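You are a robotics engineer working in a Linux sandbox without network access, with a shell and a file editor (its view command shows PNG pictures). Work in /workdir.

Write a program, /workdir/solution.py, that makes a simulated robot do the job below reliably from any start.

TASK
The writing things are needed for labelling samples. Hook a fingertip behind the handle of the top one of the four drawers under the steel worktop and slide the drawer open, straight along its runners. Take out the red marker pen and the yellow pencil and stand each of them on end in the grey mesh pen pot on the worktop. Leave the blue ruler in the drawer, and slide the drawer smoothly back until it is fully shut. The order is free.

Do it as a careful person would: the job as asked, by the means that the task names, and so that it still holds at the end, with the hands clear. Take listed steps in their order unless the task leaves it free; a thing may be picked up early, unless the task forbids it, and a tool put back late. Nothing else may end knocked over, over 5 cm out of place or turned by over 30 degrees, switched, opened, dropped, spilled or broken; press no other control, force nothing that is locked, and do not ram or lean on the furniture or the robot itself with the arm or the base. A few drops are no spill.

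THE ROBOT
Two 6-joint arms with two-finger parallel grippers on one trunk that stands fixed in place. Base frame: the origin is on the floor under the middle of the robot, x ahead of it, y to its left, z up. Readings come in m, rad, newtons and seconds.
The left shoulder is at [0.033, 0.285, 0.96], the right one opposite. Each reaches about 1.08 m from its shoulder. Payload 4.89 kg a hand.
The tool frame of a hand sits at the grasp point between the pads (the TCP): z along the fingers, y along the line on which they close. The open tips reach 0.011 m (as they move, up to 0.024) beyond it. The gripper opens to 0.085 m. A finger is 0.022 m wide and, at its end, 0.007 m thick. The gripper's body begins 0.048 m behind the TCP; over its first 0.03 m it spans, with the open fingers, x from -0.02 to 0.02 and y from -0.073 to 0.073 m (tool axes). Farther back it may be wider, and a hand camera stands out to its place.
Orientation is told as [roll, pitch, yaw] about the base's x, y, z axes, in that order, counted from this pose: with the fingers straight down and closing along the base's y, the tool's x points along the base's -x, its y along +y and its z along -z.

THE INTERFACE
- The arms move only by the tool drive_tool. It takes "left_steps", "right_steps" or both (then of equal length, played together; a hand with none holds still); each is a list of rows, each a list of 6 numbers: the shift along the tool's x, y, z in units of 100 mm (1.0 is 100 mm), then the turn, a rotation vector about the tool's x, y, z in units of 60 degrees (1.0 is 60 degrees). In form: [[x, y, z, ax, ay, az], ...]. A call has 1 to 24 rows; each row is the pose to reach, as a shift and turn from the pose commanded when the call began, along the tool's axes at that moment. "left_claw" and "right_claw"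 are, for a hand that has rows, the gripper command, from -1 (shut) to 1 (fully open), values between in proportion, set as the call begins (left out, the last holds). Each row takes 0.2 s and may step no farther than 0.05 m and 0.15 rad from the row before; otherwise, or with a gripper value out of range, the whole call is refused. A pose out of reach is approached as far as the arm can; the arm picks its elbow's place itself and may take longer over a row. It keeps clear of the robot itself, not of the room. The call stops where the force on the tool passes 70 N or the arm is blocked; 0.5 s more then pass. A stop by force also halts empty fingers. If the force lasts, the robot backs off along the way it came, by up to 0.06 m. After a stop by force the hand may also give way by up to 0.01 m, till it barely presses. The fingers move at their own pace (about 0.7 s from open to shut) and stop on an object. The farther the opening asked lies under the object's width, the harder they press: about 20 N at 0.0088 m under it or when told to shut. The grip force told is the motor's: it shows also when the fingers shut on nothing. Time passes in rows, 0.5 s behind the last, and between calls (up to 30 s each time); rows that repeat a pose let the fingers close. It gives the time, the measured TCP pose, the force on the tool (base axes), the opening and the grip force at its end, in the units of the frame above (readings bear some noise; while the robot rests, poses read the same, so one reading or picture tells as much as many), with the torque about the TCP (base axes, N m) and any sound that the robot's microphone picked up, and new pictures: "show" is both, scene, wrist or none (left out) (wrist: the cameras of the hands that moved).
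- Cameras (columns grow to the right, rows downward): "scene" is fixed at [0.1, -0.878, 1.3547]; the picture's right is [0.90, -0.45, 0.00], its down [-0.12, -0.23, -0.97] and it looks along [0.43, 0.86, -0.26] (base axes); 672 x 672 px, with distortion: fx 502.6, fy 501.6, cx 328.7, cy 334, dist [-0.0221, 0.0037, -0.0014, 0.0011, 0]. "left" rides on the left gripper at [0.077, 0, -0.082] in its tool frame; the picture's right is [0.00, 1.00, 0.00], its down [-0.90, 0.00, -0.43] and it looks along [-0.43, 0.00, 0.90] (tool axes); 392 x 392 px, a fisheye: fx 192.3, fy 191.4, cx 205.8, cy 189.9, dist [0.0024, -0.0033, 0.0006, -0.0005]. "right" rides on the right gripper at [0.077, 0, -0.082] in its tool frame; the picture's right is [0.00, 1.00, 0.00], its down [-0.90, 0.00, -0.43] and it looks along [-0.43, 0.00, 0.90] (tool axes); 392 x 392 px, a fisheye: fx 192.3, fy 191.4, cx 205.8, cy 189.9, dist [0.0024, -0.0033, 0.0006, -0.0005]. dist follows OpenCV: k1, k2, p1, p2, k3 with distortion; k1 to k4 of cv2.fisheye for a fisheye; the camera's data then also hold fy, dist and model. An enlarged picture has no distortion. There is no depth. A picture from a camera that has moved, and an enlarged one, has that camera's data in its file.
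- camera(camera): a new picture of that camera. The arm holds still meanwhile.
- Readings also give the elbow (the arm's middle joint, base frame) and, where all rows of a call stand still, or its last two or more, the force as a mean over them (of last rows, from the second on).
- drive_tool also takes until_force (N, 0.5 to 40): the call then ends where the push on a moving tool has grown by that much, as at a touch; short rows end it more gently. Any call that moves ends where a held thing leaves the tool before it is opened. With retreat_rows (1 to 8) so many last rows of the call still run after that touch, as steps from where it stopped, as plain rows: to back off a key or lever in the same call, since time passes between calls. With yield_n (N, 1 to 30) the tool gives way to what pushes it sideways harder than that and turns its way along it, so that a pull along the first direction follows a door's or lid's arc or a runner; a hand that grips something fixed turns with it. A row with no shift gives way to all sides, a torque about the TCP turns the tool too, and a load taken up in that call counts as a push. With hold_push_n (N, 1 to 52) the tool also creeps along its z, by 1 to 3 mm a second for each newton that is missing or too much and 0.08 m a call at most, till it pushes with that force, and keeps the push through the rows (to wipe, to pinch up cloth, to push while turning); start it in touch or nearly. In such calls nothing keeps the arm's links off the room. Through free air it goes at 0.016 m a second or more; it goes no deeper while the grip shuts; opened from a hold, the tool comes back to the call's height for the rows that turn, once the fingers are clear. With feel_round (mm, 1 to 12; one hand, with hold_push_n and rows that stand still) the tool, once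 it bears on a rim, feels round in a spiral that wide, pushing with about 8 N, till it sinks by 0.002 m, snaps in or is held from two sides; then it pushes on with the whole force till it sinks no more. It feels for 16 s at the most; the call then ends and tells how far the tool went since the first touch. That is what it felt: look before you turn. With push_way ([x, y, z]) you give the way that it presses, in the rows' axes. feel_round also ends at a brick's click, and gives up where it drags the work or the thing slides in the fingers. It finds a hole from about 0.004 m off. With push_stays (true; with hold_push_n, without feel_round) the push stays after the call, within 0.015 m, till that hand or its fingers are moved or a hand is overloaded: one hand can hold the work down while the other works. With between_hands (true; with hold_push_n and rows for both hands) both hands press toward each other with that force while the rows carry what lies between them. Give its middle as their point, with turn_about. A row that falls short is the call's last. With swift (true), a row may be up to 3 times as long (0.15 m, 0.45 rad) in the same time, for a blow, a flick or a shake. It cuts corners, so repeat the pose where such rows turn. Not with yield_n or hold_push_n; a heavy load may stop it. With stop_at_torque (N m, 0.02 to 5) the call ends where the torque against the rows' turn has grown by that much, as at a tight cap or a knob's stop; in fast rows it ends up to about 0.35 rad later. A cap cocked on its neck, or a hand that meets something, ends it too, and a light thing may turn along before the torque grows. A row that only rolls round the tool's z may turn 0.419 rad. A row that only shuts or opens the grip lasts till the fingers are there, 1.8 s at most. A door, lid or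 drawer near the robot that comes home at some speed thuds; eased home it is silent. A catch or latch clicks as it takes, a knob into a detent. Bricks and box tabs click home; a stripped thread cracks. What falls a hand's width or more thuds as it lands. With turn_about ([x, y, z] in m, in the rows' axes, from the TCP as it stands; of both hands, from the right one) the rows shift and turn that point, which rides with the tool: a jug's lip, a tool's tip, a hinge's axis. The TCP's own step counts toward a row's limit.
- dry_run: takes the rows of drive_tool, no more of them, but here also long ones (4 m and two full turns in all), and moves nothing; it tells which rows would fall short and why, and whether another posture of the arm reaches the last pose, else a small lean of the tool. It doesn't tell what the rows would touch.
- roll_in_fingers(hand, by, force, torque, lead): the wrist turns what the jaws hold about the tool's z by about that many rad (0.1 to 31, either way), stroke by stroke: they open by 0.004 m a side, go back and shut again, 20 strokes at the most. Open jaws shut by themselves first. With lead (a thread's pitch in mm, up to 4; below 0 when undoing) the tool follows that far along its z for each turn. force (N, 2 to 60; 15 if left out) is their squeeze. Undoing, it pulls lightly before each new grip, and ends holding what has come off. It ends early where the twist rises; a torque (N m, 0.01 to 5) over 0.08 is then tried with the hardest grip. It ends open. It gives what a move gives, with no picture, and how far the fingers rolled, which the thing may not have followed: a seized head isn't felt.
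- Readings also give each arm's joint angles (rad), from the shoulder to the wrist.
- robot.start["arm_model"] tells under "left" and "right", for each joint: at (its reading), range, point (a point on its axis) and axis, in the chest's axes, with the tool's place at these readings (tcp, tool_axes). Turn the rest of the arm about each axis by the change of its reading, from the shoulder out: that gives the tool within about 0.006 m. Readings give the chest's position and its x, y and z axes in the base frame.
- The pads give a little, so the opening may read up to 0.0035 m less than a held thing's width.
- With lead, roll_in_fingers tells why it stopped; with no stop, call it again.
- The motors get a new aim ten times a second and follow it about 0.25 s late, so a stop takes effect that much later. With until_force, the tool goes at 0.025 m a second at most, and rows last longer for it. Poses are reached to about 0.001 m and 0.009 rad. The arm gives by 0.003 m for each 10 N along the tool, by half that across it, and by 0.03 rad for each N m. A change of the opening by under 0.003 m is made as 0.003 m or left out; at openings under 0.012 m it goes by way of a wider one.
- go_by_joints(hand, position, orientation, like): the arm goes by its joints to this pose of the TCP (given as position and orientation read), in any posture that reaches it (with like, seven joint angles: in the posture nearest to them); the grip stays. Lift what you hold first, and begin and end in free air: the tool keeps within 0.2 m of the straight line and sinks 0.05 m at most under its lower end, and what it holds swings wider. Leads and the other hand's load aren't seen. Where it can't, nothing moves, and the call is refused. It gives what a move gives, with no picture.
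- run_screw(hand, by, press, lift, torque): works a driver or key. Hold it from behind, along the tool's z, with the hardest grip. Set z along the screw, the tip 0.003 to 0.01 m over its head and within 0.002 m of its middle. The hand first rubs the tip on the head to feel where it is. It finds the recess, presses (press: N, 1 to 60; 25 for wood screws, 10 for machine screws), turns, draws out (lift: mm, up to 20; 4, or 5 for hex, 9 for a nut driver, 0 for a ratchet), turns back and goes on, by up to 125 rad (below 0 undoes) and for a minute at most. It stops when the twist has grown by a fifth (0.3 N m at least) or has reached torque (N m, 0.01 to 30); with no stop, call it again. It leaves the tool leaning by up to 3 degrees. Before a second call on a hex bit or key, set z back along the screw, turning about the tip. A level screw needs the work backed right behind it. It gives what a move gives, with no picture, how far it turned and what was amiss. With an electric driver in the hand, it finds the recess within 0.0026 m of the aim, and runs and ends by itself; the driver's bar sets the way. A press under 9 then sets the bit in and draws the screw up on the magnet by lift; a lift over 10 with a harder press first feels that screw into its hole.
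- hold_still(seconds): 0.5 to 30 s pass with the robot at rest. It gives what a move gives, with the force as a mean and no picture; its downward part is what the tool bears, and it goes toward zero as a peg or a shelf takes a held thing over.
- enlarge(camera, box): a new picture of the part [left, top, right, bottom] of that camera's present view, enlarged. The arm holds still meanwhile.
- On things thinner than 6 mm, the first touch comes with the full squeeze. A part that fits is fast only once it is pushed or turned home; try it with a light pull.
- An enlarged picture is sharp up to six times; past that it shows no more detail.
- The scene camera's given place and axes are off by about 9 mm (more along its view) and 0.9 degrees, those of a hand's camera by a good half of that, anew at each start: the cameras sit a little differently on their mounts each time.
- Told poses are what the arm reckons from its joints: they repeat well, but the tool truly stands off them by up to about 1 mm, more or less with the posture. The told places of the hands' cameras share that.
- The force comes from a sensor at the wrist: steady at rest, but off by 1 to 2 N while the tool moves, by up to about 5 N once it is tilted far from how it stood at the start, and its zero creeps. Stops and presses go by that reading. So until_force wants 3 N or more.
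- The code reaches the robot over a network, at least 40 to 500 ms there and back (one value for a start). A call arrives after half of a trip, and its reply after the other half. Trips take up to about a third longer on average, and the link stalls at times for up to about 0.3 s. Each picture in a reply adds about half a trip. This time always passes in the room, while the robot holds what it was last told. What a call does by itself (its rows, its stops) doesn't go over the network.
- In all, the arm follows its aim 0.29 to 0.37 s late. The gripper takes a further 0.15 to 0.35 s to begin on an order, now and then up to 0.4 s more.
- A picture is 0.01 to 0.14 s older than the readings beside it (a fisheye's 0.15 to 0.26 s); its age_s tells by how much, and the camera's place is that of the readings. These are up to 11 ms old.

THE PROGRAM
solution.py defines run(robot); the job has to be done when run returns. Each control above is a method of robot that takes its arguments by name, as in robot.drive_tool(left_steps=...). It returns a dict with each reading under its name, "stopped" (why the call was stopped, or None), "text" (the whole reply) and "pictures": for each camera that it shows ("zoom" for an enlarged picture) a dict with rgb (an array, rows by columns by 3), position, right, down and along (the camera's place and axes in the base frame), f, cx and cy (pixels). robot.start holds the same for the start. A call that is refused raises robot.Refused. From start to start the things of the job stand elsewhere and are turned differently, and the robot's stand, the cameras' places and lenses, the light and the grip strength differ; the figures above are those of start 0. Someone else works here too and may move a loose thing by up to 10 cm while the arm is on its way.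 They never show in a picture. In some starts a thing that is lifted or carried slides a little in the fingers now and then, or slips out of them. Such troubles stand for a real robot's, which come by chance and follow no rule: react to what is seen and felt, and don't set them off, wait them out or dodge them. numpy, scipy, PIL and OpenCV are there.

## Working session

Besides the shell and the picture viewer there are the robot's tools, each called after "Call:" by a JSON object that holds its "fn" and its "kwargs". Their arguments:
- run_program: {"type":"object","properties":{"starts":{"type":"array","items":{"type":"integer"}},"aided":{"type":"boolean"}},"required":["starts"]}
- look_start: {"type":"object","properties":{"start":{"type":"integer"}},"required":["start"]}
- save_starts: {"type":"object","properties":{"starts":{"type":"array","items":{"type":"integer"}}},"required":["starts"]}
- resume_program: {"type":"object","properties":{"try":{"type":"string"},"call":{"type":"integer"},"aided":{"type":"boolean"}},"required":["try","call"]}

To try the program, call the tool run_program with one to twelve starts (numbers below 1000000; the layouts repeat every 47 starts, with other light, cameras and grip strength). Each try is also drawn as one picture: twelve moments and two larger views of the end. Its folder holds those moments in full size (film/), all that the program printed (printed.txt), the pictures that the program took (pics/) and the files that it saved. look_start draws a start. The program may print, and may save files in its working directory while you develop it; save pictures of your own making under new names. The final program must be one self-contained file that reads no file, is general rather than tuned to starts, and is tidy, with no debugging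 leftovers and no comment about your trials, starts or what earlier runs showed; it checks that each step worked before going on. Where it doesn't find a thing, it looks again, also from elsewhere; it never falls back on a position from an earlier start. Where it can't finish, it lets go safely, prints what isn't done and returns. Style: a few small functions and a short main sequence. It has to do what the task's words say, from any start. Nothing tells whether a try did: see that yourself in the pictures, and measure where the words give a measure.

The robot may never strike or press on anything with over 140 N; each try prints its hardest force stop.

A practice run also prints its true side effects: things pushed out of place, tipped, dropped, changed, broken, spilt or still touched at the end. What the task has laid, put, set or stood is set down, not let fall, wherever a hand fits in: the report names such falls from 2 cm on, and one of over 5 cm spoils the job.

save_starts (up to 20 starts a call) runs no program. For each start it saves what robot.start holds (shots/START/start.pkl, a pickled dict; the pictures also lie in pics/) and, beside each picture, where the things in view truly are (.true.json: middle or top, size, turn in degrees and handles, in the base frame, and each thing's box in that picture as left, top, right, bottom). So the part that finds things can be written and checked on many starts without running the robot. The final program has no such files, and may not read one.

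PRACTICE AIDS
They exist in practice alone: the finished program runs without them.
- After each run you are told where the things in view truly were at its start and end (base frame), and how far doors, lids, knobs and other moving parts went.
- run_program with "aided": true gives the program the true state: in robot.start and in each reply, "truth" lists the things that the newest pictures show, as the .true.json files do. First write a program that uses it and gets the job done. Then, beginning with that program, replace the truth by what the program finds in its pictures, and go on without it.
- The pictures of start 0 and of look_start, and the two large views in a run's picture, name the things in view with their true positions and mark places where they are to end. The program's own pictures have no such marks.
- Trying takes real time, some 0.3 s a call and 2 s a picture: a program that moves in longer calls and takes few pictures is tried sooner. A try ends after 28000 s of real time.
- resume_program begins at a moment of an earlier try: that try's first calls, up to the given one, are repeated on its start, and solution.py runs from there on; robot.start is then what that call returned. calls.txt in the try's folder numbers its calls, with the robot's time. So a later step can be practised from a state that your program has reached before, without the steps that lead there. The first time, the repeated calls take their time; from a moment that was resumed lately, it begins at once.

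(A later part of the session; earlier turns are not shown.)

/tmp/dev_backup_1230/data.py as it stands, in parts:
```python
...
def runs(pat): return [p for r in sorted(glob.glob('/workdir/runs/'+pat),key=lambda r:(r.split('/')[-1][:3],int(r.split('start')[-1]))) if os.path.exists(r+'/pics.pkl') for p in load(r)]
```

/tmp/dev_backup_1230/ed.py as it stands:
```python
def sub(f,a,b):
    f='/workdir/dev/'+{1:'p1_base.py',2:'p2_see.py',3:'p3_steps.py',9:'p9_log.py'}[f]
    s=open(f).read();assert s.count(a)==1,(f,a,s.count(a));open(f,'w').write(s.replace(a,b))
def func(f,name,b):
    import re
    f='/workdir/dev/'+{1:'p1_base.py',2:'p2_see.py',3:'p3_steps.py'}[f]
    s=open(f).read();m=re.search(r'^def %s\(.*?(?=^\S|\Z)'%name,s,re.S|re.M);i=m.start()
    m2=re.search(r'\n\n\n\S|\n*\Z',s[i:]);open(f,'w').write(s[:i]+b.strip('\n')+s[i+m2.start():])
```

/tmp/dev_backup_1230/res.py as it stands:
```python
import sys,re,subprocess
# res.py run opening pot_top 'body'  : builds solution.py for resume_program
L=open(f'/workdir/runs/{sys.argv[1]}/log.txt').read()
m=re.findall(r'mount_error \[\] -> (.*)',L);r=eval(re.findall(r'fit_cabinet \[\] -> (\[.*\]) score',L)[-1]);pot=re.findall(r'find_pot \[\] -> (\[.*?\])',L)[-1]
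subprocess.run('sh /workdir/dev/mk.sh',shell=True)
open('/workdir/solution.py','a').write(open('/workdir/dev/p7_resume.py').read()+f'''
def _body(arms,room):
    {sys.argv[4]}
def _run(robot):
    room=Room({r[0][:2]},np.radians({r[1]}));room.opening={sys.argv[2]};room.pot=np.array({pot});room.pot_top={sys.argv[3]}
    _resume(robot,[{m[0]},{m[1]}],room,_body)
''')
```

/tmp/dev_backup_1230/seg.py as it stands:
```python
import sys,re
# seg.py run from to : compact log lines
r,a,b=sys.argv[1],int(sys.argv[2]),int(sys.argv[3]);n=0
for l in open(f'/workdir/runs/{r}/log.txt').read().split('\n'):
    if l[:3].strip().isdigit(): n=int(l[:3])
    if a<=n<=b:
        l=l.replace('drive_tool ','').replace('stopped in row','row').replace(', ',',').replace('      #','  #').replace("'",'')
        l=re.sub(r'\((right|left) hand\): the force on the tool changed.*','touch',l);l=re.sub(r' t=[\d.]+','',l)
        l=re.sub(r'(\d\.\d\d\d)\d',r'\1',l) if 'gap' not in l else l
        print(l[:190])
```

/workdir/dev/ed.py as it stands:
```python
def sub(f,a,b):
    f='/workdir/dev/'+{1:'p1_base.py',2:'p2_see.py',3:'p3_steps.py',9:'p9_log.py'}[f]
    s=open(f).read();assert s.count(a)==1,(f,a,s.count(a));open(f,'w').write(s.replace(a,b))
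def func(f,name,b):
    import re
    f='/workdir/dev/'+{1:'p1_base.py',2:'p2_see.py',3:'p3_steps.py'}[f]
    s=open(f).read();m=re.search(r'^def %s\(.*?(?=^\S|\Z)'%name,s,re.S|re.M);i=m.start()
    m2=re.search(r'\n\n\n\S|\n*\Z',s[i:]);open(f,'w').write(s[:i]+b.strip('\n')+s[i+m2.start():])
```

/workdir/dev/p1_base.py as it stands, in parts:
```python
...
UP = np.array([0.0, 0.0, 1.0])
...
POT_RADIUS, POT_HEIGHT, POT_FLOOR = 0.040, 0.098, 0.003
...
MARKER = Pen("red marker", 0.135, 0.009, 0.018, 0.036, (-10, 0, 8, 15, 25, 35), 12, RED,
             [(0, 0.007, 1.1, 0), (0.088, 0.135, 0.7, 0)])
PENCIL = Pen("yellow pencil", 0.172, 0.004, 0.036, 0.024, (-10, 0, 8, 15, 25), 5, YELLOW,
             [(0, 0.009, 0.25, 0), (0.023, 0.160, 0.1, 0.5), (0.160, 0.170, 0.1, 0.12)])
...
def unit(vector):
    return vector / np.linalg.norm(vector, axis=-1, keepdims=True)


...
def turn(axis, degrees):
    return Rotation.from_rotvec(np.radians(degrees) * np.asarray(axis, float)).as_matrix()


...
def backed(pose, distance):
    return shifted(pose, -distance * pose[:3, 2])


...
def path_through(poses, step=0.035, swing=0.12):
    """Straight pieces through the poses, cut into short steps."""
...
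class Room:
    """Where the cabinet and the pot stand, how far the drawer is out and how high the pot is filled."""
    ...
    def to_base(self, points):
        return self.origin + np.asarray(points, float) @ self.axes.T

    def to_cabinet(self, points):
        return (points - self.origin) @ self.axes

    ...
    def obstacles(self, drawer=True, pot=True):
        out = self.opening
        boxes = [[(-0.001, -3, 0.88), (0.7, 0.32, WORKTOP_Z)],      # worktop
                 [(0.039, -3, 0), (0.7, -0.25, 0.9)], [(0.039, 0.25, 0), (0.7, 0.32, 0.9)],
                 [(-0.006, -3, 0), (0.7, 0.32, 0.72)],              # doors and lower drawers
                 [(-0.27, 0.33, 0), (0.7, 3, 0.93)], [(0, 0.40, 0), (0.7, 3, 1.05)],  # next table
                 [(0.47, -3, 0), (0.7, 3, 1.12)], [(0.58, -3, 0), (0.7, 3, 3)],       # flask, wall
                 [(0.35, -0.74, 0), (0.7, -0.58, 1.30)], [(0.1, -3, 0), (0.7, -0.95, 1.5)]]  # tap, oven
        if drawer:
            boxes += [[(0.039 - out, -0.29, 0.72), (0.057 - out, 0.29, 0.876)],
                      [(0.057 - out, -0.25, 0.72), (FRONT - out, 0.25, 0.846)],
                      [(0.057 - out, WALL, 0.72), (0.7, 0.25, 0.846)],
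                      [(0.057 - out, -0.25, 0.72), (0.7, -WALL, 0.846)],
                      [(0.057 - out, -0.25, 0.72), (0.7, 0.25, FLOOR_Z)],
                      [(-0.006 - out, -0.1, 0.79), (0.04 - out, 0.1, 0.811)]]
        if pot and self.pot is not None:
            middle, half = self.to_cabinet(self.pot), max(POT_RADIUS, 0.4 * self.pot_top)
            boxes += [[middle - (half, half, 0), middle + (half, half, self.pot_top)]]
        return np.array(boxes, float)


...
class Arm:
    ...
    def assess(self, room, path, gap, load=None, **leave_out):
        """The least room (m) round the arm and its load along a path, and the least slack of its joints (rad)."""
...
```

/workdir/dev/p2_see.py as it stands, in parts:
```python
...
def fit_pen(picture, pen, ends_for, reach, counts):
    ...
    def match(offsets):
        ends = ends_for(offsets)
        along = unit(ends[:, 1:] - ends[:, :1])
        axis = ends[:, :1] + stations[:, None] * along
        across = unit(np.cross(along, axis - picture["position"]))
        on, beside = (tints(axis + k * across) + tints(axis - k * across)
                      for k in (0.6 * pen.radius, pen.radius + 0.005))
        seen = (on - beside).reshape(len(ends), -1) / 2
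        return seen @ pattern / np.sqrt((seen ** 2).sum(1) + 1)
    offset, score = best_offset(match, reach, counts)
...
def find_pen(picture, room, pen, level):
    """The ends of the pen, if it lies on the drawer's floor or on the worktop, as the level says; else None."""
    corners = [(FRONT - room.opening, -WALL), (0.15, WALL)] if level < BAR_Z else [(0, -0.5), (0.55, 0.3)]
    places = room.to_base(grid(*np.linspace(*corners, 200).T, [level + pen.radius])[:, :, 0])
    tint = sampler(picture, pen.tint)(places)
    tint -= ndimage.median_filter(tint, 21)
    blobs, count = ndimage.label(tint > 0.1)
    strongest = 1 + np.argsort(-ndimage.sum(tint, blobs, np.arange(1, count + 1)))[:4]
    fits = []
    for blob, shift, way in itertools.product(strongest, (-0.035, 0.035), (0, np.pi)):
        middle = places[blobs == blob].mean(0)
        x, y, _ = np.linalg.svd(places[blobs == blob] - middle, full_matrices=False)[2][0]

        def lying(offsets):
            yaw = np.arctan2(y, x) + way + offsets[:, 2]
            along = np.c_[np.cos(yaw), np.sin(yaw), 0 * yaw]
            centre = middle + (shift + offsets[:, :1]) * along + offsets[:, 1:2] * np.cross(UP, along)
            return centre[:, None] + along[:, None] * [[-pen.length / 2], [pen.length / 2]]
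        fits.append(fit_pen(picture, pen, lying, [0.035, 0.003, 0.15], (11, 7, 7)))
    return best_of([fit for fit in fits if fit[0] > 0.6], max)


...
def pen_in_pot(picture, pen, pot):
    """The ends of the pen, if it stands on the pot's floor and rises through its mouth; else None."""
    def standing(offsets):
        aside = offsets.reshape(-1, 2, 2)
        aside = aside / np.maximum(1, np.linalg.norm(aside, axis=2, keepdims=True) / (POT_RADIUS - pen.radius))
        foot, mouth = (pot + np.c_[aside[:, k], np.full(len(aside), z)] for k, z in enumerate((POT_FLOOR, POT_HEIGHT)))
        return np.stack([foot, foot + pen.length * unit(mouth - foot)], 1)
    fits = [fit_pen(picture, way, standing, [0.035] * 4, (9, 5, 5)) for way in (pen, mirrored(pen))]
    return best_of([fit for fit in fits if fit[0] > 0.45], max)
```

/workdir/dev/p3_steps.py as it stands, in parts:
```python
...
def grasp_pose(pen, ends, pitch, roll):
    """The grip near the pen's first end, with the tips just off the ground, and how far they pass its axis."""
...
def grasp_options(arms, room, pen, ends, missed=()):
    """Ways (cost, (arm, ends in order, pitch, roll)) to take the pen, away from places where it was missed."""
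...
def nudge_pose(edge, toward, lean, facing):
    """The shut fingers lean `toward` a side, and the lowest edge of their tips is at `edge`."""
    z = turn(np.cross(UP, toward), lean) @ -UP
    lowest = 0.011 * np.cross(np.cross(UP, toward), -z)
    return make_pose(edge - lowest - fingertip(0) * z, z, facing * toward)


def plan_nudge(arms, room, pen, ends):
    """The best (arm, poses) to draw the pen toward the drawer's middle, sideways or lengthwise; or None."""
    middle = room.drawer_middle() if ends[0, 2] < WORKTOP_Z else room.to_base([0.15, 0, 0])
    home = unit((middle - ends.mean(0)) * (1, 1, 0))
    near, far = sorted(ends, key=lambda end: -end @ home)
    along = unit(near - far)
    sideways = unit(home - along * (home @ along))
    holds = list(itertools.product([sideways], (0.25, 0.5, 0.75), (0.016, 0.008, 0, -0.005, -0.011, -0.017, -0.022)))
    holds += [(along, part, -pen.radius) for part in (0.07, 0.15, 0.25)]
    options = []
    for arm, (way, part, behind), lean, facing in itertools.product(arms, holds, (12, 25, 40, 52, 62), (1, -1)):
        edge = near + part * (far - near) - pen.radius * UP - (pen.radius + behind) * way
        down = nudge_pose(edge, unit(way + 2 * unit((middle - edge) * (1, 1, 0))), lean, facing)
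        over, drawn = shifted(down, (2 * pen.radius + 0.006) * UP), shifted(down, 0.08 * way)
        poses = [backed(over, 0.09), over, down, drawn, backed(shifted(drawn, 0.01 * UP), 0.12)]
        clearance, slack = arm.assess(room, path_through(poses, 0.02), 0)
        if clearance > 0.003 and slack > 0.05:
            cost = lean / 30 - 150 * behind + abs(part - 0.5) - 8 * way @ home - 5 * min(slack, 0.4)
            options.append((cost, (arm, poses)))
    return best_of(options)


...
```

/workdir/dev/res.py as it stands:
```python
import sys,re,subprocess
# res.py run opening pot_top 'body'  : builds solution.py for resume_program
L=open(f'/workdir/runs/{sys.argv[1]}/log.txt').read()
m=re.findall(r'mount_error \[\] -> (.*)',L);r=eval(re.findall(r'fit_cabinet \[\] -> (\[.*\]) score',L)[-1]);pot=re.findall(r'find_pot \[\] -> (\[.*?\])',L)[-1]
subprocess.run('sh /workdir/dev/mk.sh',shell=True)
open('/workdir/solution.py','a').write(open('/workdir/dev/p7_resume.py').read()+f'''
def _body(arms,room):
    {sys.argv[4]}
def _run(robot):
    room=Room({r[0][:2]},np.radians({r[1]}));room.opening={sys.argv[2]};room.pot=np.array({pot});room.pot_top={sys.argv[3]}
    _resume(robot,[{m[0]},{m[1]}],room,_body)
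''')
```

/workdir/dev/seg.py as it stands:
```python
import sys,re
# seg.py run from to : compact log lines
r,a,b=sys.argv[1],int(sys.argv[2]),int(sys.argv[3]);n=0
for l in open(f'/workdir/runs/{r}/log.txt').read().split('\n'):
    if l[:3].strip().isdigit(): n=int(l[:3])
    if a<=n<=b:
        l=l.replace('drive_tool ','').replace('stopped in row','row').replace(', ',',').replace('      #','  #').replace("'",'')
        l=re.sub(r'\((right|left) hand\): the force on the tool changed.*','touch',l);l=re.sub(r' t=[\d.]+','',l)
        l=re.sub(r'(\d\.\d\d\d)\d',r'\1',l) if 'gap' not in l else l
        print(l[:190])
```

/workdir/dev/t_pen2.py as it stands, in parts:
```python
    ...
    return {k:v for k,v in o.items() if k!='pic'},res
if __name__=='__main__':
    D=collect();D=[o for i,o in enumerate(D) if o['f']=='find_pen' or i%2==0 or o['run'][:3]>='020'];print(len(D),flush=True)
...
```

```bash
cd /workdir; cat > /tmp/e5.py <<'EOF'
exec(open('/workdir/dev/ed.py').read())
sub(2,"""        on, beside = (tints(axis + k * across) + tints(axis - k * across)
                      for k in (0.6 * pen.radius, pen.radius + 0.005))
        seen = (on - beside).reshape(len(ends), -1) / 2
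""","""        on, beside = (tints(np.array([axis + k * across, axis - k * across]))
                      for k in (0.6 * pen.radius, pen.radius + 0.005))
        seen = np.maximum(on.mean(0) - beside.max(0), 0).reshape(len(ends), -1)
""")
sub(2,"if fit[0] > 0.6], max)","if fit[0] > 0.65], max)")
sub(2,"if fit[0] > 0.45], max)","if fit[0] > 0.4], max)")
sub(1,"""            middle, half = self.to_cabinet(self.pot), max(POT_RADIUS, 0.4 * self.pot_top)
            boxes += [[middle - (half, half, 0), middle + (half, half, self.pot_top)]]
""","""            middle, spread = self.to_cabinet(self.pot), 0.4 * self.pot_top  # pens lean out over the rim
            for half, low, high in ((POT_RADIUS, 0, POT_HEIGHT), (spread, POT_HEIGHT, self.pot_top)):
                boxes += [[middle + (-half, -half, low), middle + (half, half, high)]]
""")
EOF
python3 /tmp/e5.py; python3 dev/res.py 021_start223 0.464 0.14 'arms[1].jaws(0.03);attempt("p",pot_pen,arms,room,PENCIL);shut_drawer(arms,room)'
```

```text
1017 solution.py
```

Call:
{"fn": "resume_program", "kwargs": {"try": "021_start223", "call": 59, "aided": true}}

```text
start 223: the program ran to its end; ended at 198 s after 24 calls; force stops 0; side effects: pencil was dropped, not set down; picture: runs/026_start223/film.png
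truly, at the start (base frame, m): top sink unit drawer middle [1.088, -0.29, 0.787], slid to 0.0 (shut 0.0, open 0.475); pen pot middle [0.918, -0.505, 0.959], turned 2.0 degrees
truly, at the end (base frame, m): top sink unit drawer middle [1.088, -0.29, 0.787], slid to -0.0 (shut 0.0, open 0.475); marker pen middle [0.935, -0.505, 0.98], turned 177.0 degrees; pen pot middle [0.918, -0.505, 0.959], turned 2.0 degrees; pencil middle [0.955, -0.43, 0.914], turned 176.0 degrees; microfibre cloth middle [1.082, -0.165, 0.913], its own corners [[1.084, -0.001, 0.913], [0.922, -0.156, 0.914], [1.078, -0.321, 0.913], [1.24, -0.166, 0.914]], 100% lying open
truly, parts that move: top sink unit drawer slides from 0 (shut) to 475 (open) mm: 0 at the start, 0 to 464 on the way, -0 at the end
Not done: p (it lies out of reach).
```

```bash
cd /workdir; python3 dev/summ.py '026_*'; python3 dev/seg.py 026_start223 14 50 | cut -c1-200
```

```text
026_start223 n=24 t=198.0 no-find_penP@4 no-find_penP@10 no-find_penP@13 no-plan_nudgeP@18 | pen=0.90 | Not done: p (it lies out of reach).
 14 travel<take_turn<look_at<locate_pen<_body<_resume left n=14 p=[0.5901,0.2712,1.1631] F=[0.6,0.6,-0.9] gap=0.0853
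 15 travel<take_turn<look_at<locate_pen<_body<_resume left n=13 p=[0.4407,0.6104,1.3302] F=[0.8,-0.2,0.0] gap=0.0853
 16 travel<look_at<locate_pen<_body<_resume right n=15 p=[0.7768,-0.4002,1.2091] F=[0.2,-0.3,0.4] gap=0.0853
 18 camera look_at<locate_pen<_body<_resume
  # find_pen [yellow pencil] -> [[1.037,-0.442,0.914],[0.865,-0.43,0.914]] score 0.90 ERR 7
  # plan_nudge [yellow pencil] -> None
 19 travel<shut_drawer<_body<_resume right n=13 p=[0.6544,-0.0711,1.0625] F=[0.1,0.2,0.6] gap=0.0000
 20 travel<shut_drawer<_body<_resume right n=13 p=[0.5327,0.2578,0.9176] F=[0.5,0.1,0.3] gap=0.0000
 21 shut_drawer<_body<_resume right n=6 p=[0.5589,0.2336,0.8095] F=[0.0,0.6,0.5] gap=0.0000
 22 shut_drawer<_body<_resume right n=24 p=[0.8792,-0.0798,0.8045] F=[-4.2,2.9,0.1] gap=0.0000
 23 feel<shut_drawer<_body<_resume right n=21 p=[0.9019,-0.102,0.805] F=[-0.2,1.1,-0.4] gap=0.0000 STOP row 19 touch
 24 shut_drawer<_body<_resume right n=6 p=[0.8124,-0.0161,0.9193] F=[0.2,0.3,0.2] gap=0.0000
  # shut_drawer [] -> None
```

```bash
cd /workdir; cat > /tmp/q.py <<'EOF'
import pickle,re
exec(''.join(open('/workdir/dev/'+f).read() for f in('p1_base.py','p2_see.py','p3_steps.py')))
class A(Arm):
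    def __init__(s,side):
        s.side=side;s.sign=1 if side=='left' else -1;s.shoulder=np.array([0.06,0.42*s.sign,0.96])
arms=[A('left'),A('right')]
L=open('runs/021_start223/log.txt').read();c=eval(re.findall(r'fit_cabinet \[\] -> (\[.*\]) score',L)[-1])
room=Room(c[0][:2],np.radians(c[1]));room.opening=0.464;room.pot=np.array([0.918,-0.505,0.91]);room.pot_top=0.14
ends=np.array([[0.865,-0.43,0.914],[1.037,-0.442,0.914]]);arm=arms[1];pen=PENCIL
for pitch in (0,15,25,35,45):
  for roll in (0,-14,14):
    g,b=grasp_pose(pen,ends,pitch,roll);p=path_through([backed(g,0.1),g],0.015)
    print(pitch,roll,'bite %.4f'%b,np.round(arm.assess(room,p,pen.jaws),3),np.round(arm.assess(room,p,pen.jaws,pot=False),3))
along=unit(ends[0]-ends[1])
for lean in (25,40,52,62):
  for facing in (1,-1):
    edge=ends[0]+0.07*(ends[1]-ends[0])-pen.radius*UP
    for tw in (along,unit(along+[0,0.5,0]),unit(along+2*unit((room.to_base([0.15,0,0])-edge)*(1,1,0)))):
        down=nudge_pose(edge,tw,lean,facing);print(lean,facing,np.round(tw,1),np.round(arm.assess(room,down[None],0),3),np.round(arm.assess(room,down[None],0,pot=False),3))
EOF
python3 /tmp/q.py
```

```text
0 0 bite 0.0030 [-0.034 -0.056] [ 0.013 -0.056]
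0 -14 bite -0.0016 [-0.027 -0.19 ] [ 0.014 -0.19 ]
0 14 bite -0.0016 [-0.054  0.026] [0.014 0.026]
15 0 bite 0.0031 [-0.024 -0.051] [ 0.014 -0.051]
15 -14 bite -0.0017 [-0.013 -0.095] [ 0.015 -0.095]
15 14 bite -0.0017 [-0.028 -0.028] [ 0.015 -0.028]
25 0 bite 0.0033 [-0.014 -0.051] [ 0.014 -0.051]
25 -14 bite -0.0018 [ 0.001 -0.048] [ 0.015 -0.048]
25 14 bite -0.0018 [-0.015 -0.073] [ 0.015 -0.073]
35 0 bite 0.0037 [-0.008 -0.055] [ 0.015 -0.055]
35 -14 bite -0.0020 [ 0.013 -0.002] [ 0.015 -0.002]
35 14 bite -0.0020 [-0.011 -0.124] [ 0.015 -0.124]
45 0 bite 0.0042 [ 0.009 -0.064] [ 0.015 -0.064]
45 -14 bite -0.0023 [0.015 0.041] [0.015 0.041]
45 14 bite -0.0023 [-0.008 -0.18 ] [ 0.015 -0.18 ]
25 1 [-1.   0.1  0. ] [-0.003  1.168] [0.013 1.168]
25 1 [-0.9  0.5  0. ] [0.01 1.06] [0.013 1.06 ]
25 1 [0.1 1.  0. ] [0.009 0.645] [0.013 0.645]
25 -1 [-1.   0.1  0. ] [-0.015 -0.049] [ 0.013 -0.049]
25 -1 [-0.9  0.5  0. ] [-0.015  0.194] [0.013 0.194]
25 -1 [0.1 1.  0. ] [-0.015  0.645] [0.013 0.645]
40 1 [-1.   0.1  0. ] [0.014 1.129] [0.014 1.129]
40 1 [-0.9  0.5  0. ] [0.014 0.954] [0.014 0.954]
40 1 [0.1 1.  0. ] [0.014 0.526] [0.014 0.526]
40 -1 [-1.   0.1  0. ] [ 0.008 -0.057] [ 0.014 -0.057]
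40 -1 [-0.9  0.5  0. ] [0.009 0.171] [0.014 0.171]
40 -1 [0.1 1.  0. ] [0.007 0.526] [0.014 0.526]
52 1 [-1.   0.1  0. ] [-0.007  1.019] [-0.007  1.019]
52 1 [-0.9  0.5  0. ] [-0.007  0.871] [-0.007  0.871]
52 1 [0.1 1.  0. ] [-0.007  0.326] [-0.007  0.326]
52 -1 [-1.   0.1  0. ] [ 0.014 -0.072] [ 0.014 -0.072]
52 -1 [-0.9  0.5  0. ] [0.014 0.127] [0.014 0.127]
52 -1 [0.1 1.  0. ] [0.014 0.326] [0.014 0.326]
62 1 [-1.   0.1  0. ] [-0.031  0.972] [-0.031  0.972]
62 1 [-0.9  0.5  0. ] [-0.031  0.811] [-0.031  0.811]
62 1 [0.1 1.  0. ] [-0.031  0.166] [-0.031  0.166]
62 -1 [-1.   0.1  0. ] [-0.005 -0.09 ] [-0.005 -0.09 ]
62 -1 [-0.9  0.5  0. ] [-0.003  0.072] [-0.003  0.072]
62 -1 [0.1 1.  0. ] [0.011 0.166] [0.011 0.166]
```

```bash
cd /workdir; cat > dev/t_top.py <<'EOF'
import pickle,re,glob,sys
from multiprocessing import Pool
src=''.join(open('/workdir/dev/'+f).read() for f in('p1_base.py','p2_see.py','p3_steps.py'))
src=src.replace("else room.to_base([0.15, 0, 0])","else HOME(room)");exec(src)
class A(Arm):
    def __init__(s,side):
        s.side=side;s.sign=1 if side=='left' else -1;s.shoulder=np.array([0.06,0.42*s.sign,0.96])
arms=[A('left'),A('right')];runs=sorted(glob.glob('/workdir/runs/019*')+glob.glob('/workdir/runs/02[01]*'))
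H=[lambda room:room.to_base([0.15,0,0]),lambda room:room.to_base([0.12,np.clip(room.to_cabinet(np.zeros(3))[1],-0.35,0),0])]
def job(i):
    global HOME
    rng=np.random.default_rng(i);L=open(runs[i%len(runs)]+'/log.txt').read();c=eval(re.findall(r'fit_cabinet \[\] -> (\[.*\]) score',L)[-1])
    room=Room(c[0][:2],np.radians(c[1]));room.opening=0.45;room.pot=np.array(eval(re.findall(r'find_pot \[\] -> (\[.*?\])',L)[-1]))
    pen=(MARKER,PENCIL)[rng.integers(2)];room.pot_top=0.098 if pen is MARKER else 0.14
    for _ in range(200):
        m=room.pot+np.r_[rng.uniform(-.18,.12),rng.uniform(-.12,.2),pen.radius];a=turn(UP,rng.uniform(0,360))[0];e0=m+np.outer((-.5,.5),a*pen.length);q=room.to_cabinet(e0)
        if q[:,0].min()>0.02 and q[:,0].max()<0.45 and q[:,1].min()>-0.45 and q[:,1].max()<0.25 and np.linalg.norm(np.linspace(*e0)-room.pot,axis=1).min()>0.052: break
    out=[]
    for h in H:
        HOME=h;e=e0.copy();res='loop'
        for k in range(5):
            if grasp_options(arms,room,pen,e): res=k;break
            p=plan_nudge(arms,room,pen,e)
            if p is None: res='stuck';break
            e=e+0.85*(p[1][3]-p[1][2])[:3,3]
            if room.to_cabinet(e.mean(0))[0]<0.01: res='fell';break
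            if np.linalg.norm(np.linspace(*e)-room.pot,axis=1).min()<0.03: res='pot';break
        out.append(res)
        if res==0: return [0,0]
    return out
if __name__=='__main__':
    from collections import Counter
    with Pool(2) as p: R=p.map(job,range(144))
    for k in range(len(H)): print(Counter(r[k] for r in R))
EOF
OMP_NUM_THREADS=1 OPENBLAS_NUM_THREADS=1 timeout 570 python3 dev/t_top.py
```

```text
Counter({0: 91, 'stuck': 35, 1: 12, 2: 4, 4: 1, 'pot': 1})
Counter({0: 91, 'stuck': 36, 1: 14, 2: 2, 'pot': 1})
```

```bash
cd /workdir && sh dev/mk.sh final && wc -l solution.py && awk 'length>120' solution.py | wc -l && python3 -c "import ast;ast.parse(open('solution.py').read())" && ls; ls dev; cat dev/mk.sh
```

```text
950 solution.py
950 solution.py
0
dev
pics
runs
shots
solution.py
start0
brief.py
cal.pkl
data.py
e1.py
e2.py
e3.py
e4.py
e5.py
ed.py
geo.py
lay.pkl
lay.py
lib.py
mk.sh
mont.py
off.py
p1_base.py
p2_see.py
p3_steps.py
p7_resume.py
p8_truth.py
p9_log.py
res.py
seg.py
showp.py
summ.py
t_cal.py
t_cal2.py
t_h.py
t_hand.py
t_hand2.py
t_hand3.py
t_hand4.py
t_pen.py
t_pen2.py
t_plan.py
t_pot.py
t_top.py
vis.py
cd /workdir; cat dev/p1_base.py dev/p2_see.py dev/p3_steps.py $( [ "$1" = final ] || echo dev/p9_log.py ) > solution.py; python3 -c "import ast;ast.parse(open('solution.py').read())"; wc -l solution.py
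```

```bash
cd /workdir && sed -n 1,480p solution.py
```

```text
"""Open the top drawer, stand the marker and the pencil in the pen pot, and shut the drawer.

Poses are 4 x 4 matrices in the base frame, paths are stacks of them. Places on the furniture are
given in the cabinet's frame: inward from the shut handle's middle, to the left, and up from the floor.
"""
import itertools
from collections import namedtuple

import cv2
import numpy as np
from scipy import ndimage
from scipy.spatial.transform import Rotation

UP = np.array([0.0, 0.0, 1.0])

# Sizes of the furniture and the things (m). WALL and FRONT are the inner faces of the shut drawer.
WORKTOP_Z, FLOOR_Z, BAR_Z = 0.910, 0.767, 0.805
BAR_RADIUS, BAR_PITCH, TRAVEL = 0.006, 0.1455, 0.465
WALL, FRONT = 0.231, 0.072
POT_RADIUS, POT_HEIGHT, POT_FLOOR = 0.040, 0.098, 0.003

# A pen is gripped `grip` from an end, with the jaws `jaws` apart and the hand at one of the `pitches`, and is stood
# at about `lean` (degrees). It stands out in the `tint`; its colours are spans (from, to, redness, yellowness).
Pen = namedtuple("Pen", "name length radius grip jaws pitches lean tint colours")
RED, YELLOW = (1, -1, 0), (0, 1, -1)
MARKER = Pen("red marker", 0.135, 0.009, 0.018, 0.036, (-10, 0, 8, 15, 25, 35), 12, RED,
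             [(0, 0.007, 1.1, 0), (0.088, 0.135, 0.7, 0)])
PENCIL = Pen("yellow pencil", 0.172, 0.004, 0.036, 0.024, (-10, 0, 8, 15, 25), 5, YELLOW,
             [(0, 0.009, 0.25, 0), (0.023, 0.160, 0.1, 0.5), (0.160, 0.170, 0.1, 0.12)])

# Sizes of the robot (m).
OPEN, BEAM_X = 0.085, 0.160
UPPER_ARM, FOREARM, SIDESTEP, WRIST, HAND = 0.425, 0.392, 0.134, 0.100, 0.242
CAMERA = np.array([0.077, 0.0, -0.082])
# Boxes that the left arm keeps out of: the robot's beam, and the right shoulder, upper arm and hand at rest.
OWN_PARTS = np.array([[(-0.12, -0.55, 0), (BEAM_X, 0.55, 0.80)], [(-0.2, -0.8, 0), (0.14, -0.22, 1.1)],
                      [(-0.2, -0.8, 0), (0.21, -0.33, 1.5)], [(0, -0.9, 1.3), (0.55, -0.5, 1.8)]])


class Trouble(Exception):
    """A step that could not be done."""


# ---------------------------------------------------------------- geometry

def unit(vector):
    return vector / np.linalg.norm(vector, axis=-1, keepdims=True)


def grid(*ranges):
    return np.stack(np.meshgrid(*ranges, indexing="ij"), -1)


def best_of(options, pick=min):
    """The choice with the best mark among (mark, choice) pairs, or None."""
    return pick(options, key=lambda option: option[0], default=(0, None))[1]


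def turn(axis, degrees):
    return Rotation.from_rotvec(np.radians(degrees) * np.asarray(axis, float)).as_matrix()


def make_pose(position, z, x):
    """The pose whose fingers point along z, with the camera's side of the hand toward x."""
    z = unit(np.asarray(z, float))
    y = unit(np.cross(z, x))
    pose = np.eye(4)
    pose[:3] = np.c_[np.cross(y, z), y, z, position]
    return pose


def shifted(pose, by):
    pose = pose.copy()
    pose[:3, 3] += by
    return pose


def backed(pose, distance):
    return shifted(pose, -distance * pose[:3, 2])


def carried(pose, points):
    """Points of the tool's frame in the base frame."""
    return points @ np.swapaxes(pose[..., :3, :3], -1, -2) + pose[..., None, :3, 3]


def in_tool(pose, points):
    """Points of the base frame in the tool's frame."""
    return carried(np.linalg.inv(pose), points)


def mirrored(pen):
    """The same pen, told from its other end."""
    return pen._replace(colours=[(pen.length - end, pen.length - start, *tint) for start, end, *tint in pen.colours])


def pitch_of(held):
    """The angle (degrees) by which a held pen points out of the tool's x toward its z."""
    along = held[1] - held[0]
    return np.degrees(np.arctan2(along[2], along[0]))


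def path_through(poses, step=0.035, swing=0.12):
    """Straight pieces through the poses, cut into short steps."""
    path = [poses[0]]
    for start, end in zip(poses, poses[1:]):
        shift = end[:3, 3] - start[:3, 3]
        spin = Rotation.from_matrix(end[:3, :3] @ start[:3, :3].T).as_rotvec()
        count = int(np.ceil(max(np.linalg.norm(shift) / step, np.linalg.norm(spin) / swing, 1)))
        for part in np.arange(1, count + 1) / count:
            path.append(shifted(start, part * shift))
            path[-1][:3, :3] = Rotation.from_rotvec(part * spin).as_matrix() @ start[:3, :3]


def fingertip(gap):
    """How far the fingertips reach beyond the TCP at this opening."""
    return np.sqrt(0.0575 ** 2 - (gap / 2 - 0.0055) ** 2) - 0.033


def hand_balls(gap):
    """The hand as balls (x, y, z, radius) in the tool's frame; the first four are the fingertips."""
    half, tip = gap / 2, fingertip(gap)
    finger = [(0.007, half + 0.0035, tip - 0.004, 0.004), (0.006, half + 0.009, tip - 0.030, 0.006),
              (0.008, half + 0.025, tip - 0.051, 0.008), (0.010, half / 2 + 0.041, -0.048, 0.009),
              (0.010, 0.055 + 0.08 * gap, -0.066 - 0.15 * gap, 0.011)]
    balls = [(i * x, j * y, z, r) for x, y, z, r in finger for i in (-1, 1) for j in (-1, 1)]
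    balls += [(0, 0, -z, 0.041) for z in (0.10, 0.135, 0.17, 0.205)]
    balls += [(0, 0, -HAND, 0.05), (0.083, 0, -0.096, 0.024), (-0.048, 0, -0.115, 0.022)]
    return np.array(balls)


def box_distance(points, boxes):
    """Distance from each point to the nearest box (low corner, high corner); below zero inside."""
    out = np.maximum(boxes[:, 0] - points[..., None, :], points[..., None, :] - boxes[:, 1])
    return (np.linalg.norm(np.maximum(out, 0), axis=-1) + np.minimum(out.max(-1), 0)).min(-1)


# ---------------------------------------------------------------- the room

class Room:
    """Where the cabinet and the pot stand, how far the drawer is out and how high the pot is filled."""

    def __init__(self, handle, yaw):
        self.origin, self.yaw, self.axes = np.r_[handle, 0.0], yaw, turn(UP, np.degrees(yaw))
        self.inward, self.left = self.axes[:, 0], self.axes[:, 1]
        self.opening, self.pot, self.pot_top = 0.0, None, POT_HEIGHT

    def to_base(self, points):
        return self.origin + np.asarray(points, float) @ self.axes.T

    def to_cabinet(self, points):
        return (points - self.origin) @ self.axes

    def drawer_middle(self):
        return self.to_base([(FRONT - self.opening) / 2, 0, FLOOR_Z])

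    def obstacles(self, drawer=True, pot=True):
        out = self.opening
        boxes = [[(-0.001, -3, 0.88), (0.7, 0.32, WORKTOP_Z)],      # worktop
                 [(0.039, -3, 0), (0.7, -0.25, 0.9)], [(0.039, 0.25, 0), (0.7, 0.32, 0.9)],
                 [(-0.006, -3, 0), (0.7, 0.32, 0.72)],              # doors and lower drawers
                 [(-0.27, 0.33, 0), (0.7, 3, 0.93)], [(0, 0.40, 0), (0.7, 3, 1.05)],  # next table
                 [(0.47, -3, 0), (0.7, 3, 1.12)], [(0.58, -3, 0), (0.7, 3, 3)],       # flask, wall
                 [(0.35, -0.74, 0), (0.7, -0.58, 1.30)], [(0.1, -3, 0), (0.7, -0.95, 1.5)]]  # tap, oven
        if drawer:
            boxes += [[(0.039 - out, -0.29, 0.72), (0.057 - out, 0.29, 0.876)],
                      [(0.057 - out, -0.25, 0.72), (FRONT - out, 0.25, 0.846)],
                      [(0.057 - out, WALL, 0.72), (0.7, 0.25, 0.846)],
                      [(0.057 - out, -0.25, 0.72), (0.7, -WALL, 0.846)],
                      [(0.057 - out, -0.25, 0.72), (0.7, 0.25, FLOOR_Z)],
                      [(-0.006 - out, -0.1, 0.79), (0.04 - out, 0.1, 0.811)]]
        if pot and self.pot is not None:
            middle, spread = self.to_cabinet(self.pot), 0.4 * self.pot_top  # pens lean out over the rim
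            for half, low, high in ((POT_RADIUS, 0, POT_HEIGHT), (spread, POT_HEIGHT, self.pot_top)):
                boxes += [[middle + (-half, -half, low), middle + (half, half, high)]]
        return np.array(boxes, float)


# ---------------------------------------------------------------- the arms

class Arm:
    """One arm: its model, for planning, and its moves and pictures."""

    def __init__(self, robot, side):
        self.robot, self.side, self.reply = robot, side, robot.start
        self.sign = 1 if side == "left" else -1
        self.shoulder = np.array([0.06, 0.42 * self.sign, 0.96])
        self.rest = make_pose([0.44, 0.61 * self.sign, 1.33], -UP, [-1, -self.sign, 0])
        self.pose, self.gap = self.measured(), OPEN
        self.mount = mount_error(robot.start["pictures"][side], self.pose)

    def reading(self, name):
        return np.array(self.reply[f"{self.side}_{name}"])

    def measured(self):
        axes = Rotation.from_euler("xyz", self.reading("orientation")).as_matrix()
        return make_pose(self.reading("position"), -axes[:, 2], -axes[:, 0])

    def wrist(self, position, z):
        """The wrist's centre, the normal of the arm's plane and the wrist's middle axis."""
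        centre = position - HAND * z
        x, y = (centre - self.shoulder)[:, :2].T
        heading = np.arctan2(y, x) + self.sign * np.arcsin(np.minimum(SIDESTEP / np.hypot(x, y), 1))
        normal = np.c_[-np.sin(heading), np.cos(heading), 0 * x]
        return centre, normal, unit(np.cross(z, normal))

    def roll(self, path):
        """Angle of the last joint."""
        axis = self.wrist(path[:, :3, 3], path[:, :3, 2])[2]
        return np.arctan2((axis * path[:, :3, 1]).sum(1), -(axis * path[:, :3, 0]).sum(1))

    def assess(self, room, path, gap, load=None, **leave_out):
        """The least room (m) round the arm and its load along a path, and the least slack of its joints (rad)."""
        centre, normal, axis = self.wrist(path[:, :3, 3], path[:, :3, 2])
        knee = centre - WRIST * axis
        end = knee + self.sign * SIDESTEP * normal
        span = np.linalg.norm(end - self.shoulder, axis=1, keepdims=True)
        bend = np.arccos(np.clip((span ** 2 - UPPER_ARM ** 2 - FOREARM ** 2) / (2 * UPPER_ARM * FOREARM), -1, 1))
        lift = np.arctan2(FOREARM * np.sin(bend), UPPER_ARM + FOREARM * np.cos(bend))
        line = (end - self.shoulder) / span
        elbow = self.shoulder + UPPER_ARM * (np.cos(lift) * line + np.sin(lift) * np.cross(line, normal))
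        roll = np.unwrap(self.roll(path))
        twist = np.arccos(np.abs((path[:, :3, 2] * normal).sum(1)))
        slack = min(bend.min() - 0.2, 2.72 - bend.max(), 2.98 - np.abs(roll).max(), twist.min() - 0.35)

        balls = hand_balls(gap) if load is None else np.vstack([load, hand_balls(gap)])
        points = carried(path, balls[:, :3])
        points[:, :4 if load is None else 4 + len(load), 2] += 0.012  # these may touch what lies under them
        links = np.stack([knee, (knee + end) / 2] + [end + k * (elbow - end) for k in (0, 0.25, 0.5, 1)], 1)
        points, radii = np.hstack([points, links]), np.r_[balls[:, 3], [0.052] * links.shape[1]]
        distance = np.minimum(box_distance(room.to_cabinet(points), room.obstacles(**leave_out)),
                              box_distance(points * (1, self.sign, 1), OWN_PARTS))
        return (distance - radii).min(), slack

    def sweep(self, start, end):
        """A straight path on which the last joint turns evenly, and so keeps within its range."""
        ends = np.array([start, end])
        rolls = self.roll(ends)
        part = np.linspace(0, 1, len(path_through(ends)) + int(abs(rolls[1] - rolls[0]) / 0.5))[:, None]
        position, z = (start[:3, k] + part * (end[:3, k] - start[:3, k]) for k in (3, 2))
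        axis, roll = self.wrist(position, unit(z))[2], rolls[0] + part * (rolls[1] - rolls[0])
        x = np.cross(axis, unit(z)) * np.sin(roll) - axis * np.cos(roll)
        return np.array([make_pose(*each) for each in zip(position, z, x)])

    def route(self, room, goal, gap, load=None):
        """A clear path to a pose in free air, direct or by way of higher poses; else None."""
        here, there = (self.assess(room, pose[None], gap, load)[0] for pose in (self.pose, goal))
        lifts = sorted(itertools.product((0, 0.03, 0.07, 0.12, 0.2), repeat=2), key=sum)
        for wanted, (first, last) in itertools.product((0.025, 0.01), lifts):
            middle = self.sweep(shifted(self.pose, first * UP), shifted(goal, last * UP))
            path = path_through([self.pose, *middle, goal])
            clearance, slack = self.assess(room, path, gap, load)
            if clearance > min(wanted, here - 0.002, max(there - 0.002, 0)) and slack > -0.05:
                return path
        return None

    def move(self, poses, gap=None, step=0.035, **options):
        """Drive through the poses; False if the move ended early."""
        path = path_through([self.pose, *poses], step)[1:]
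        if gap is not None:
            self.gap, options[f"{self.side}_claw"] = gap, float(2 * gap / OPEN - 1)
        for part in np.array_split(path, int(np.ceil(len(path) / 24))):
            steps = np.linalg.inv(self.pose) @ part
            rows = np.c_[steps[:, :3, 3] * 10, Rotation.from_matrix(steps[:, :3, :3]).as_rotvec(degrees=True) / 60]
            self.reply = self.robot.drive_tool(**{f"{self.side}_steps": rows.tolist()}, **options)
            self.pose = self.measured()
            if self.reply["stopped"] or np.linalg.norm(self.pose[:3, 3] - part[-1, :3, 3]) > 0.01:
                return False
        return True

    def travel(self, room, goal, load=None, gap=None):
        path = self.route(room, goal, self.gap if gap is None else gap, load)
        return path is not None and self.move(path[1:], gap, step=0.045)

    def feel(self, pose, force=3, step=0.002):
        """Creep toward the pose till something is touched."""
        self.move([pose], step=step, until_force=force)

    def jaws(self, gap):
        self.move([self.pose] * 5, gap)

    def holds(self):
        return self.gap == 0 and self.reading("finger_gap") > 0.0025

    def picture(self):
        """A picture from this hand's camera, taken at rest."""
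        self.reply = self.robot.hold_still(seconds=0.5)
        return self.corrected(self.robot.camera(camera=self.side))

    def corrected(self, reply):
        picture = reply["pictures"][self.side]
        return dict(picture, position=picture["position"] + self.pose[:3, :3] @ self.mount)


def take_turn(arms, arm, room):
    """Send the other arm to its rest, out of this one's way."""
    for other in arms:
        if other is not arm and not np.allclose(other.pose, other.rest, atol=0.02):
            if not other.travel(room, other.rest):
                raise Trouble(f"the {other.side} arm could not get out of the way")


def view_pose(target, heading, slope, distance):
    """The pose from which the hand's camera sees the target, clear of the fingers."""
    sideways = np.cross(UP, heading)
    sight = turn(sideways, slope) @ heading
    z = turn(sideways, 8) @ sight
    pose = make_pose(target - distance * sight, z, np.cross(sideways, z))
    return shifted(pose, -pose[:3, :3] @ CAMERA)


def look_at(arms, room, target, slopes, distance, swivel=0):
    """A picture of the target by whichever hand can get there, or None."""
    heading = turn(UP, swivel) @ room.inward
    busy_first = sorted(arms, key=lambda arm: np.allclose(arm.pose, arm.rest, atol=0.02))
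    for slope, arm in itertools.product(slopes, busy_first):
        pose = view_pose(target, heading, slope, distance)
        clearance, slack = arm.assess(room, pose[None], OPEN)
        if clearance > 0.02 and slack > 0.15 and arm.route(room, pose, OPEN) is not None:
            take_turn(arms, arm, room)
            if arm.travel(room, pose, gap=OPEN):
                return arm.picture()
    return None


# ---------------------------------------------------------------- seeing

def project(picture, points):
    """Pixels (column, row) at which a hand's fisheye shows points of the base frame."""
    x, y, z = ((points - picture["position"]) @ picture[axis] for axis in ("right", "down", "along"))
    radius = np.hypot(x, y) + 1e-9
    angle = np.arctan2(radius, z)
    scale = angle * np.polyval([*picture["dist"][::-1], 1], angle ** 2) / radius
    return picture["cx"] + picture["f"] * scale * x, picture["cy"] + picture["fy"] * scale * y


def sampler(picture, *mixes, blur=0.6):
    """A function that gives, for points of the base frame, these mixes of the log red, green and blue seen there."""
    light = np.log(cv2.GaussianBlur(picture["rgb"].astype(np.float32), (0, 0), blur) + 25)
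    images = [light @ np.array(mix, np.float32) for mix in mixes]

    def sample(points):
        pixels = project(picture, points)[::-1]
        values = [ndimage.map_coordinates(image, pixels, order=1, mode="nearest") for image in images]
        return np.stack(values, -1) if len(mixes) > 1 else values[0]
    return sample


def best_offset(score, reach, counts):
    """The offset with the highest score, and that score, from grids that narrow round the best so far."""
    best, reach = np.zeros(len(reach)), np.array(reach, float)
    for count in counts:
        trials = best + grid(*[np.linspace(-each, each, count) for each in reach]).reshape(-1, len(reach))
        scores = score(trials)
        best, reach = trials[np.argmax(scores)], reach * 2.5 / (count - 1)
    return best, scores.max()


def mount_error(picture, pose):
    """How far the hand's camera sits off its told place (tool axes), from the outline of the open pads."""
    light = sampler(picture, (1, 0, 0))
    outline, outward = [], []
    for side in (-1, 1):
        for start, end, normal, count in (((0.011, 0.0436, 0.011), (0.011, 0.0476, 0.011), (0, 0, 1), 5),
                                          ((0.008, 0.0426, 0.011), (-0.008, 0.0426, 0.011), (0, -0.7, 0.7), 12),
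                                          ((-0.011, 0.0426, 0.007), (-0.011, 0.0426, -0.022), (0, -1, 0), 12)):
            outline.extend(np.linspace(start, end, count) * (1, side, 1))
            outward.extend(np.tile(normal, (count, 1)) * (1, side, 1) * 0.0007)

    def contrast(shifts):
        inner, outer = (light(carried(pose, outline + k * np.array(outward) - shifts[:, None])) for k in (-1, 1))
        return np.tanh(outer - inner).mean(1)
    return best_offset(contrast, [0.012] * 3, (25, 9, 9))[0]


def find_cabinet(pictures, cell=0.005):
    """A rough Room, from the place where four bright bars lie one under the other; else None."""
    places = grid(np.arange(0.25, 1.35, cell), np.arange(-1.0, 0.8, cell), [0.0])[:, :, 0]
    levels = [[sampler(picture, (0, 0, 1))(places + (BAR_Z - k * BAR_PITCH) * UP) for picture in pictures]
              for k in range(4)]
    window = grid(np.arange(-35, 36), np.arange(-35, 36)) * cell
    options = []
    for yaw in np.radians(np.arange(-90, 90, 3)):
        inward = np.array([np.cos(yaw), np.sin(yaw)])
        line, along = np.exp(-(window @ inward / 0.008) ** 2 / 2), np.abs(window @ [-inward[1], inward[0]])
        bar, beyond = line * (along < 0.1), line * (np.abs(along - 0.1425) < 0.0275)
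        kernel = bar / bar.sum() - beyond / beyond.sum()
        score = 1
        for views in levels:
            ridge = 0
            for view in views:
                beside = [cv2.warpAffine(view, np.c_[np.eye(2), k * inward[::-1] / cell], view.shape[::-1],
                                         borderMode=cv2.BORDER_REPLICATE) for k in (-0.012, 0.012)]
                ridge = ridge + np.clip(view - np.maximum(*beside), 0, 0.2)
            score = score * (np.maximum(cv2.filter2D(ridge, -1, kernel), 0) + 0.01)
        options.append((score.max() ** 0.25, Room(places.reshape(-1, 3)[score.argmax(), :2], yaw)))
    return best_of([option for option in options if option[0] > 0.03], max)


def fit_cabinet(picture, room):
    """The exact Room, from the worktop's front edge and the ends of the top handle; None if they aren't there."""
    light = sampler(picture, (0.5, 0.5, 0))

    def edge(trials):
        places = np.linspace(-0.3, 0.25, 56)
        depths = trials[:, :1] - trials[:, 1:] * places - 0.0015
        line = room.to_base(np.stack(np.broadcast_arrays(depths, places, WORKTOP_Z), -1))
        return np.tanh(3 * (light(line + 0.002 * room.inward) - light(line - 0.003 * UP))).mean(1)
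    (depth, yaw), sharpness = best_offset(edge, [0.035, 0.16], (41, 11, 11))
    room = Room(room.to_base([depth, 0, 0])[:2], room.yaw + yaw)

    def bar(trials):
        places = np.arange(-0.129, 0.13, 0.002)
        line = room.to_base(np.stack(np.broadcast_arrays(trials[:, :1] / 10, trials[:, 1:] + places, BAR_Z), -1))
        across = 0.005 * unit(np.cross(line - picture["position"], room.left))
        ridge = np.clip(light(line) - (light(line + across) + light(line - across)) / 2, 0, 0.15) / 0.15
        return ridge @ np.where(np.abs(places) < 0.1, 0.01, -0.01)
    (_, aside), match = best_offset(bar, [0.04, 0.04], (21, 11))
    return Room(room.to_base([0, aside, 0])[:2], room.yaw) if sharpness > 0.4 and match > 0.35 else None


def find_pot(picture, around, reach):
    """The middle of the pot's base within reach of a place, from its grey base, wall and rim; else None."""
    distance = np.linalg.norm(picture["position"] - around - POT_HEIGHT / 2 * UP)
    grey = sampler(picture, (-4.5, 0, 4.15), blur=max(0.6, 0.2 / distance))
    ring = np.array([turn(UP, degrees)[:, 0] for degrees in range(0, 360, 15)])
    heights = np.tile(np.linspace(0.02, 0.08, 6), 2)[:, None] * UP

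    def outline(offsets):
        base = (around * (1, 1, 0) + np.c_[offsets, np.full(len(offsets), WORKTOP_Z)])[:, None]
        sides = unit(np.cross(base - picture["position"], UP)) * np.repeat([1, -1], 6)[:, None]
        rim = base + (POT_HEIGHT - 0.003) * UP + 0.039 * ring
        off_rim = 0.007 * unit(np.cross(rim - picture["position"], np.cross(UP, ring)))
        contrasts = [grey(base + 0.003 * UP + 0.037 * ring) - grey(base + 0.003 * UP + 0.047 * ring),
                     grey(base + heights + 0.036 * sides) - grey(base + heights + 0.044 * sides),
                     grey(rim) - (grey(rim + off_rim) + grey(rim - off_rim)) / 2]
        return np.cbrt(np.prod([np.maximum(np.tanh(10 * each).mean(1), 0.01) for each in contrasts], 0))
    offset, score = best_offset(outline, [reach] * 2, (int(reach / 0.0025) + 1, 11))
    return np.r_[around[:2] + offset, WORKTOP_Z] if score > 0.55 else None


def mesh_in_view(picture, pot):
    """Whether a picture from right beside the pot shows its mesh, both to the left and to the right."""
    light = np.log(picture["rgb"].mean(2) + 25)
    detail = ndimage.gaussian_filter(light, 0.8) - ndimage.gaussian_filter(light, 2.5)
    grain = ndimage.gaussian_filter(np.abs(detail), 2)
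    near = POT_RADIUS * unit((picture["position"] - pot) * (1, 1, 0))
    strips = [pot + turn(UP, degrees) @ near + np.outer(np.linspace(0.05, 0.08, 10), UP) for degrees in (-45, 45)]
    seen = ndimage.map_coordinates(grain, project(picture, np.array(strips))[::-1], order=1)
    return np.median(seen, 1).min() > 0.016


def colours_at(pen, stations):
    """The pen's redness and yellowness at these distances from its first end."""
    return sum(((start < stations) & (stations < end))[..., None] * np.array(tint) for start, end, *tint in pen.colours)


def fit_pen(picture, pen, ends_for, reach, counts):
    """Of the ends that ends_for makes of offsets, those that match the pen's colours best, and the match (0 to 1)."""
    tints = sampler(picture, RED, YELLOW)
    stations = np.linspace(-0.014, pen.length + 0.014, 81)
    pattern = unit(colours_at(pen, stations).ravel())

    def match(offsets):
        ends = ends_for(offsets)
        along = unit(ends[:, 1:] - ends[:, :1])
        axis = ends[:, :1] + stations[:, None] * along
        across = unit(np.cross(along, axis - picture["position"]))
        on, beside = (tints(np.array([axis + k * across, axis - k * across]))
                      for k in (0.6 * pen.radius, pen.radius + 0.005))
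        seen = np.maximum(on.mean(0) - beside.max(0), 0).reshape(len(ends), -1)
        return seen @ pattern / np.sqrt((seen ** 2).sum(1) + 1)
    offset, score = best_offset(match, reach, counts)
    return score, ends_for(offset[None])[0]


def find_pen(picture, room, pen, level):
    """The ends of the pen, if it lies on the drawer's floor or on the worktop, as the level says; else None."""
    corners = [(FRONT - room.opening, -WALL), (0.15, WALL)] if level < BAR_Z else [(0, -0.5), (0.55, 0.3)]
```

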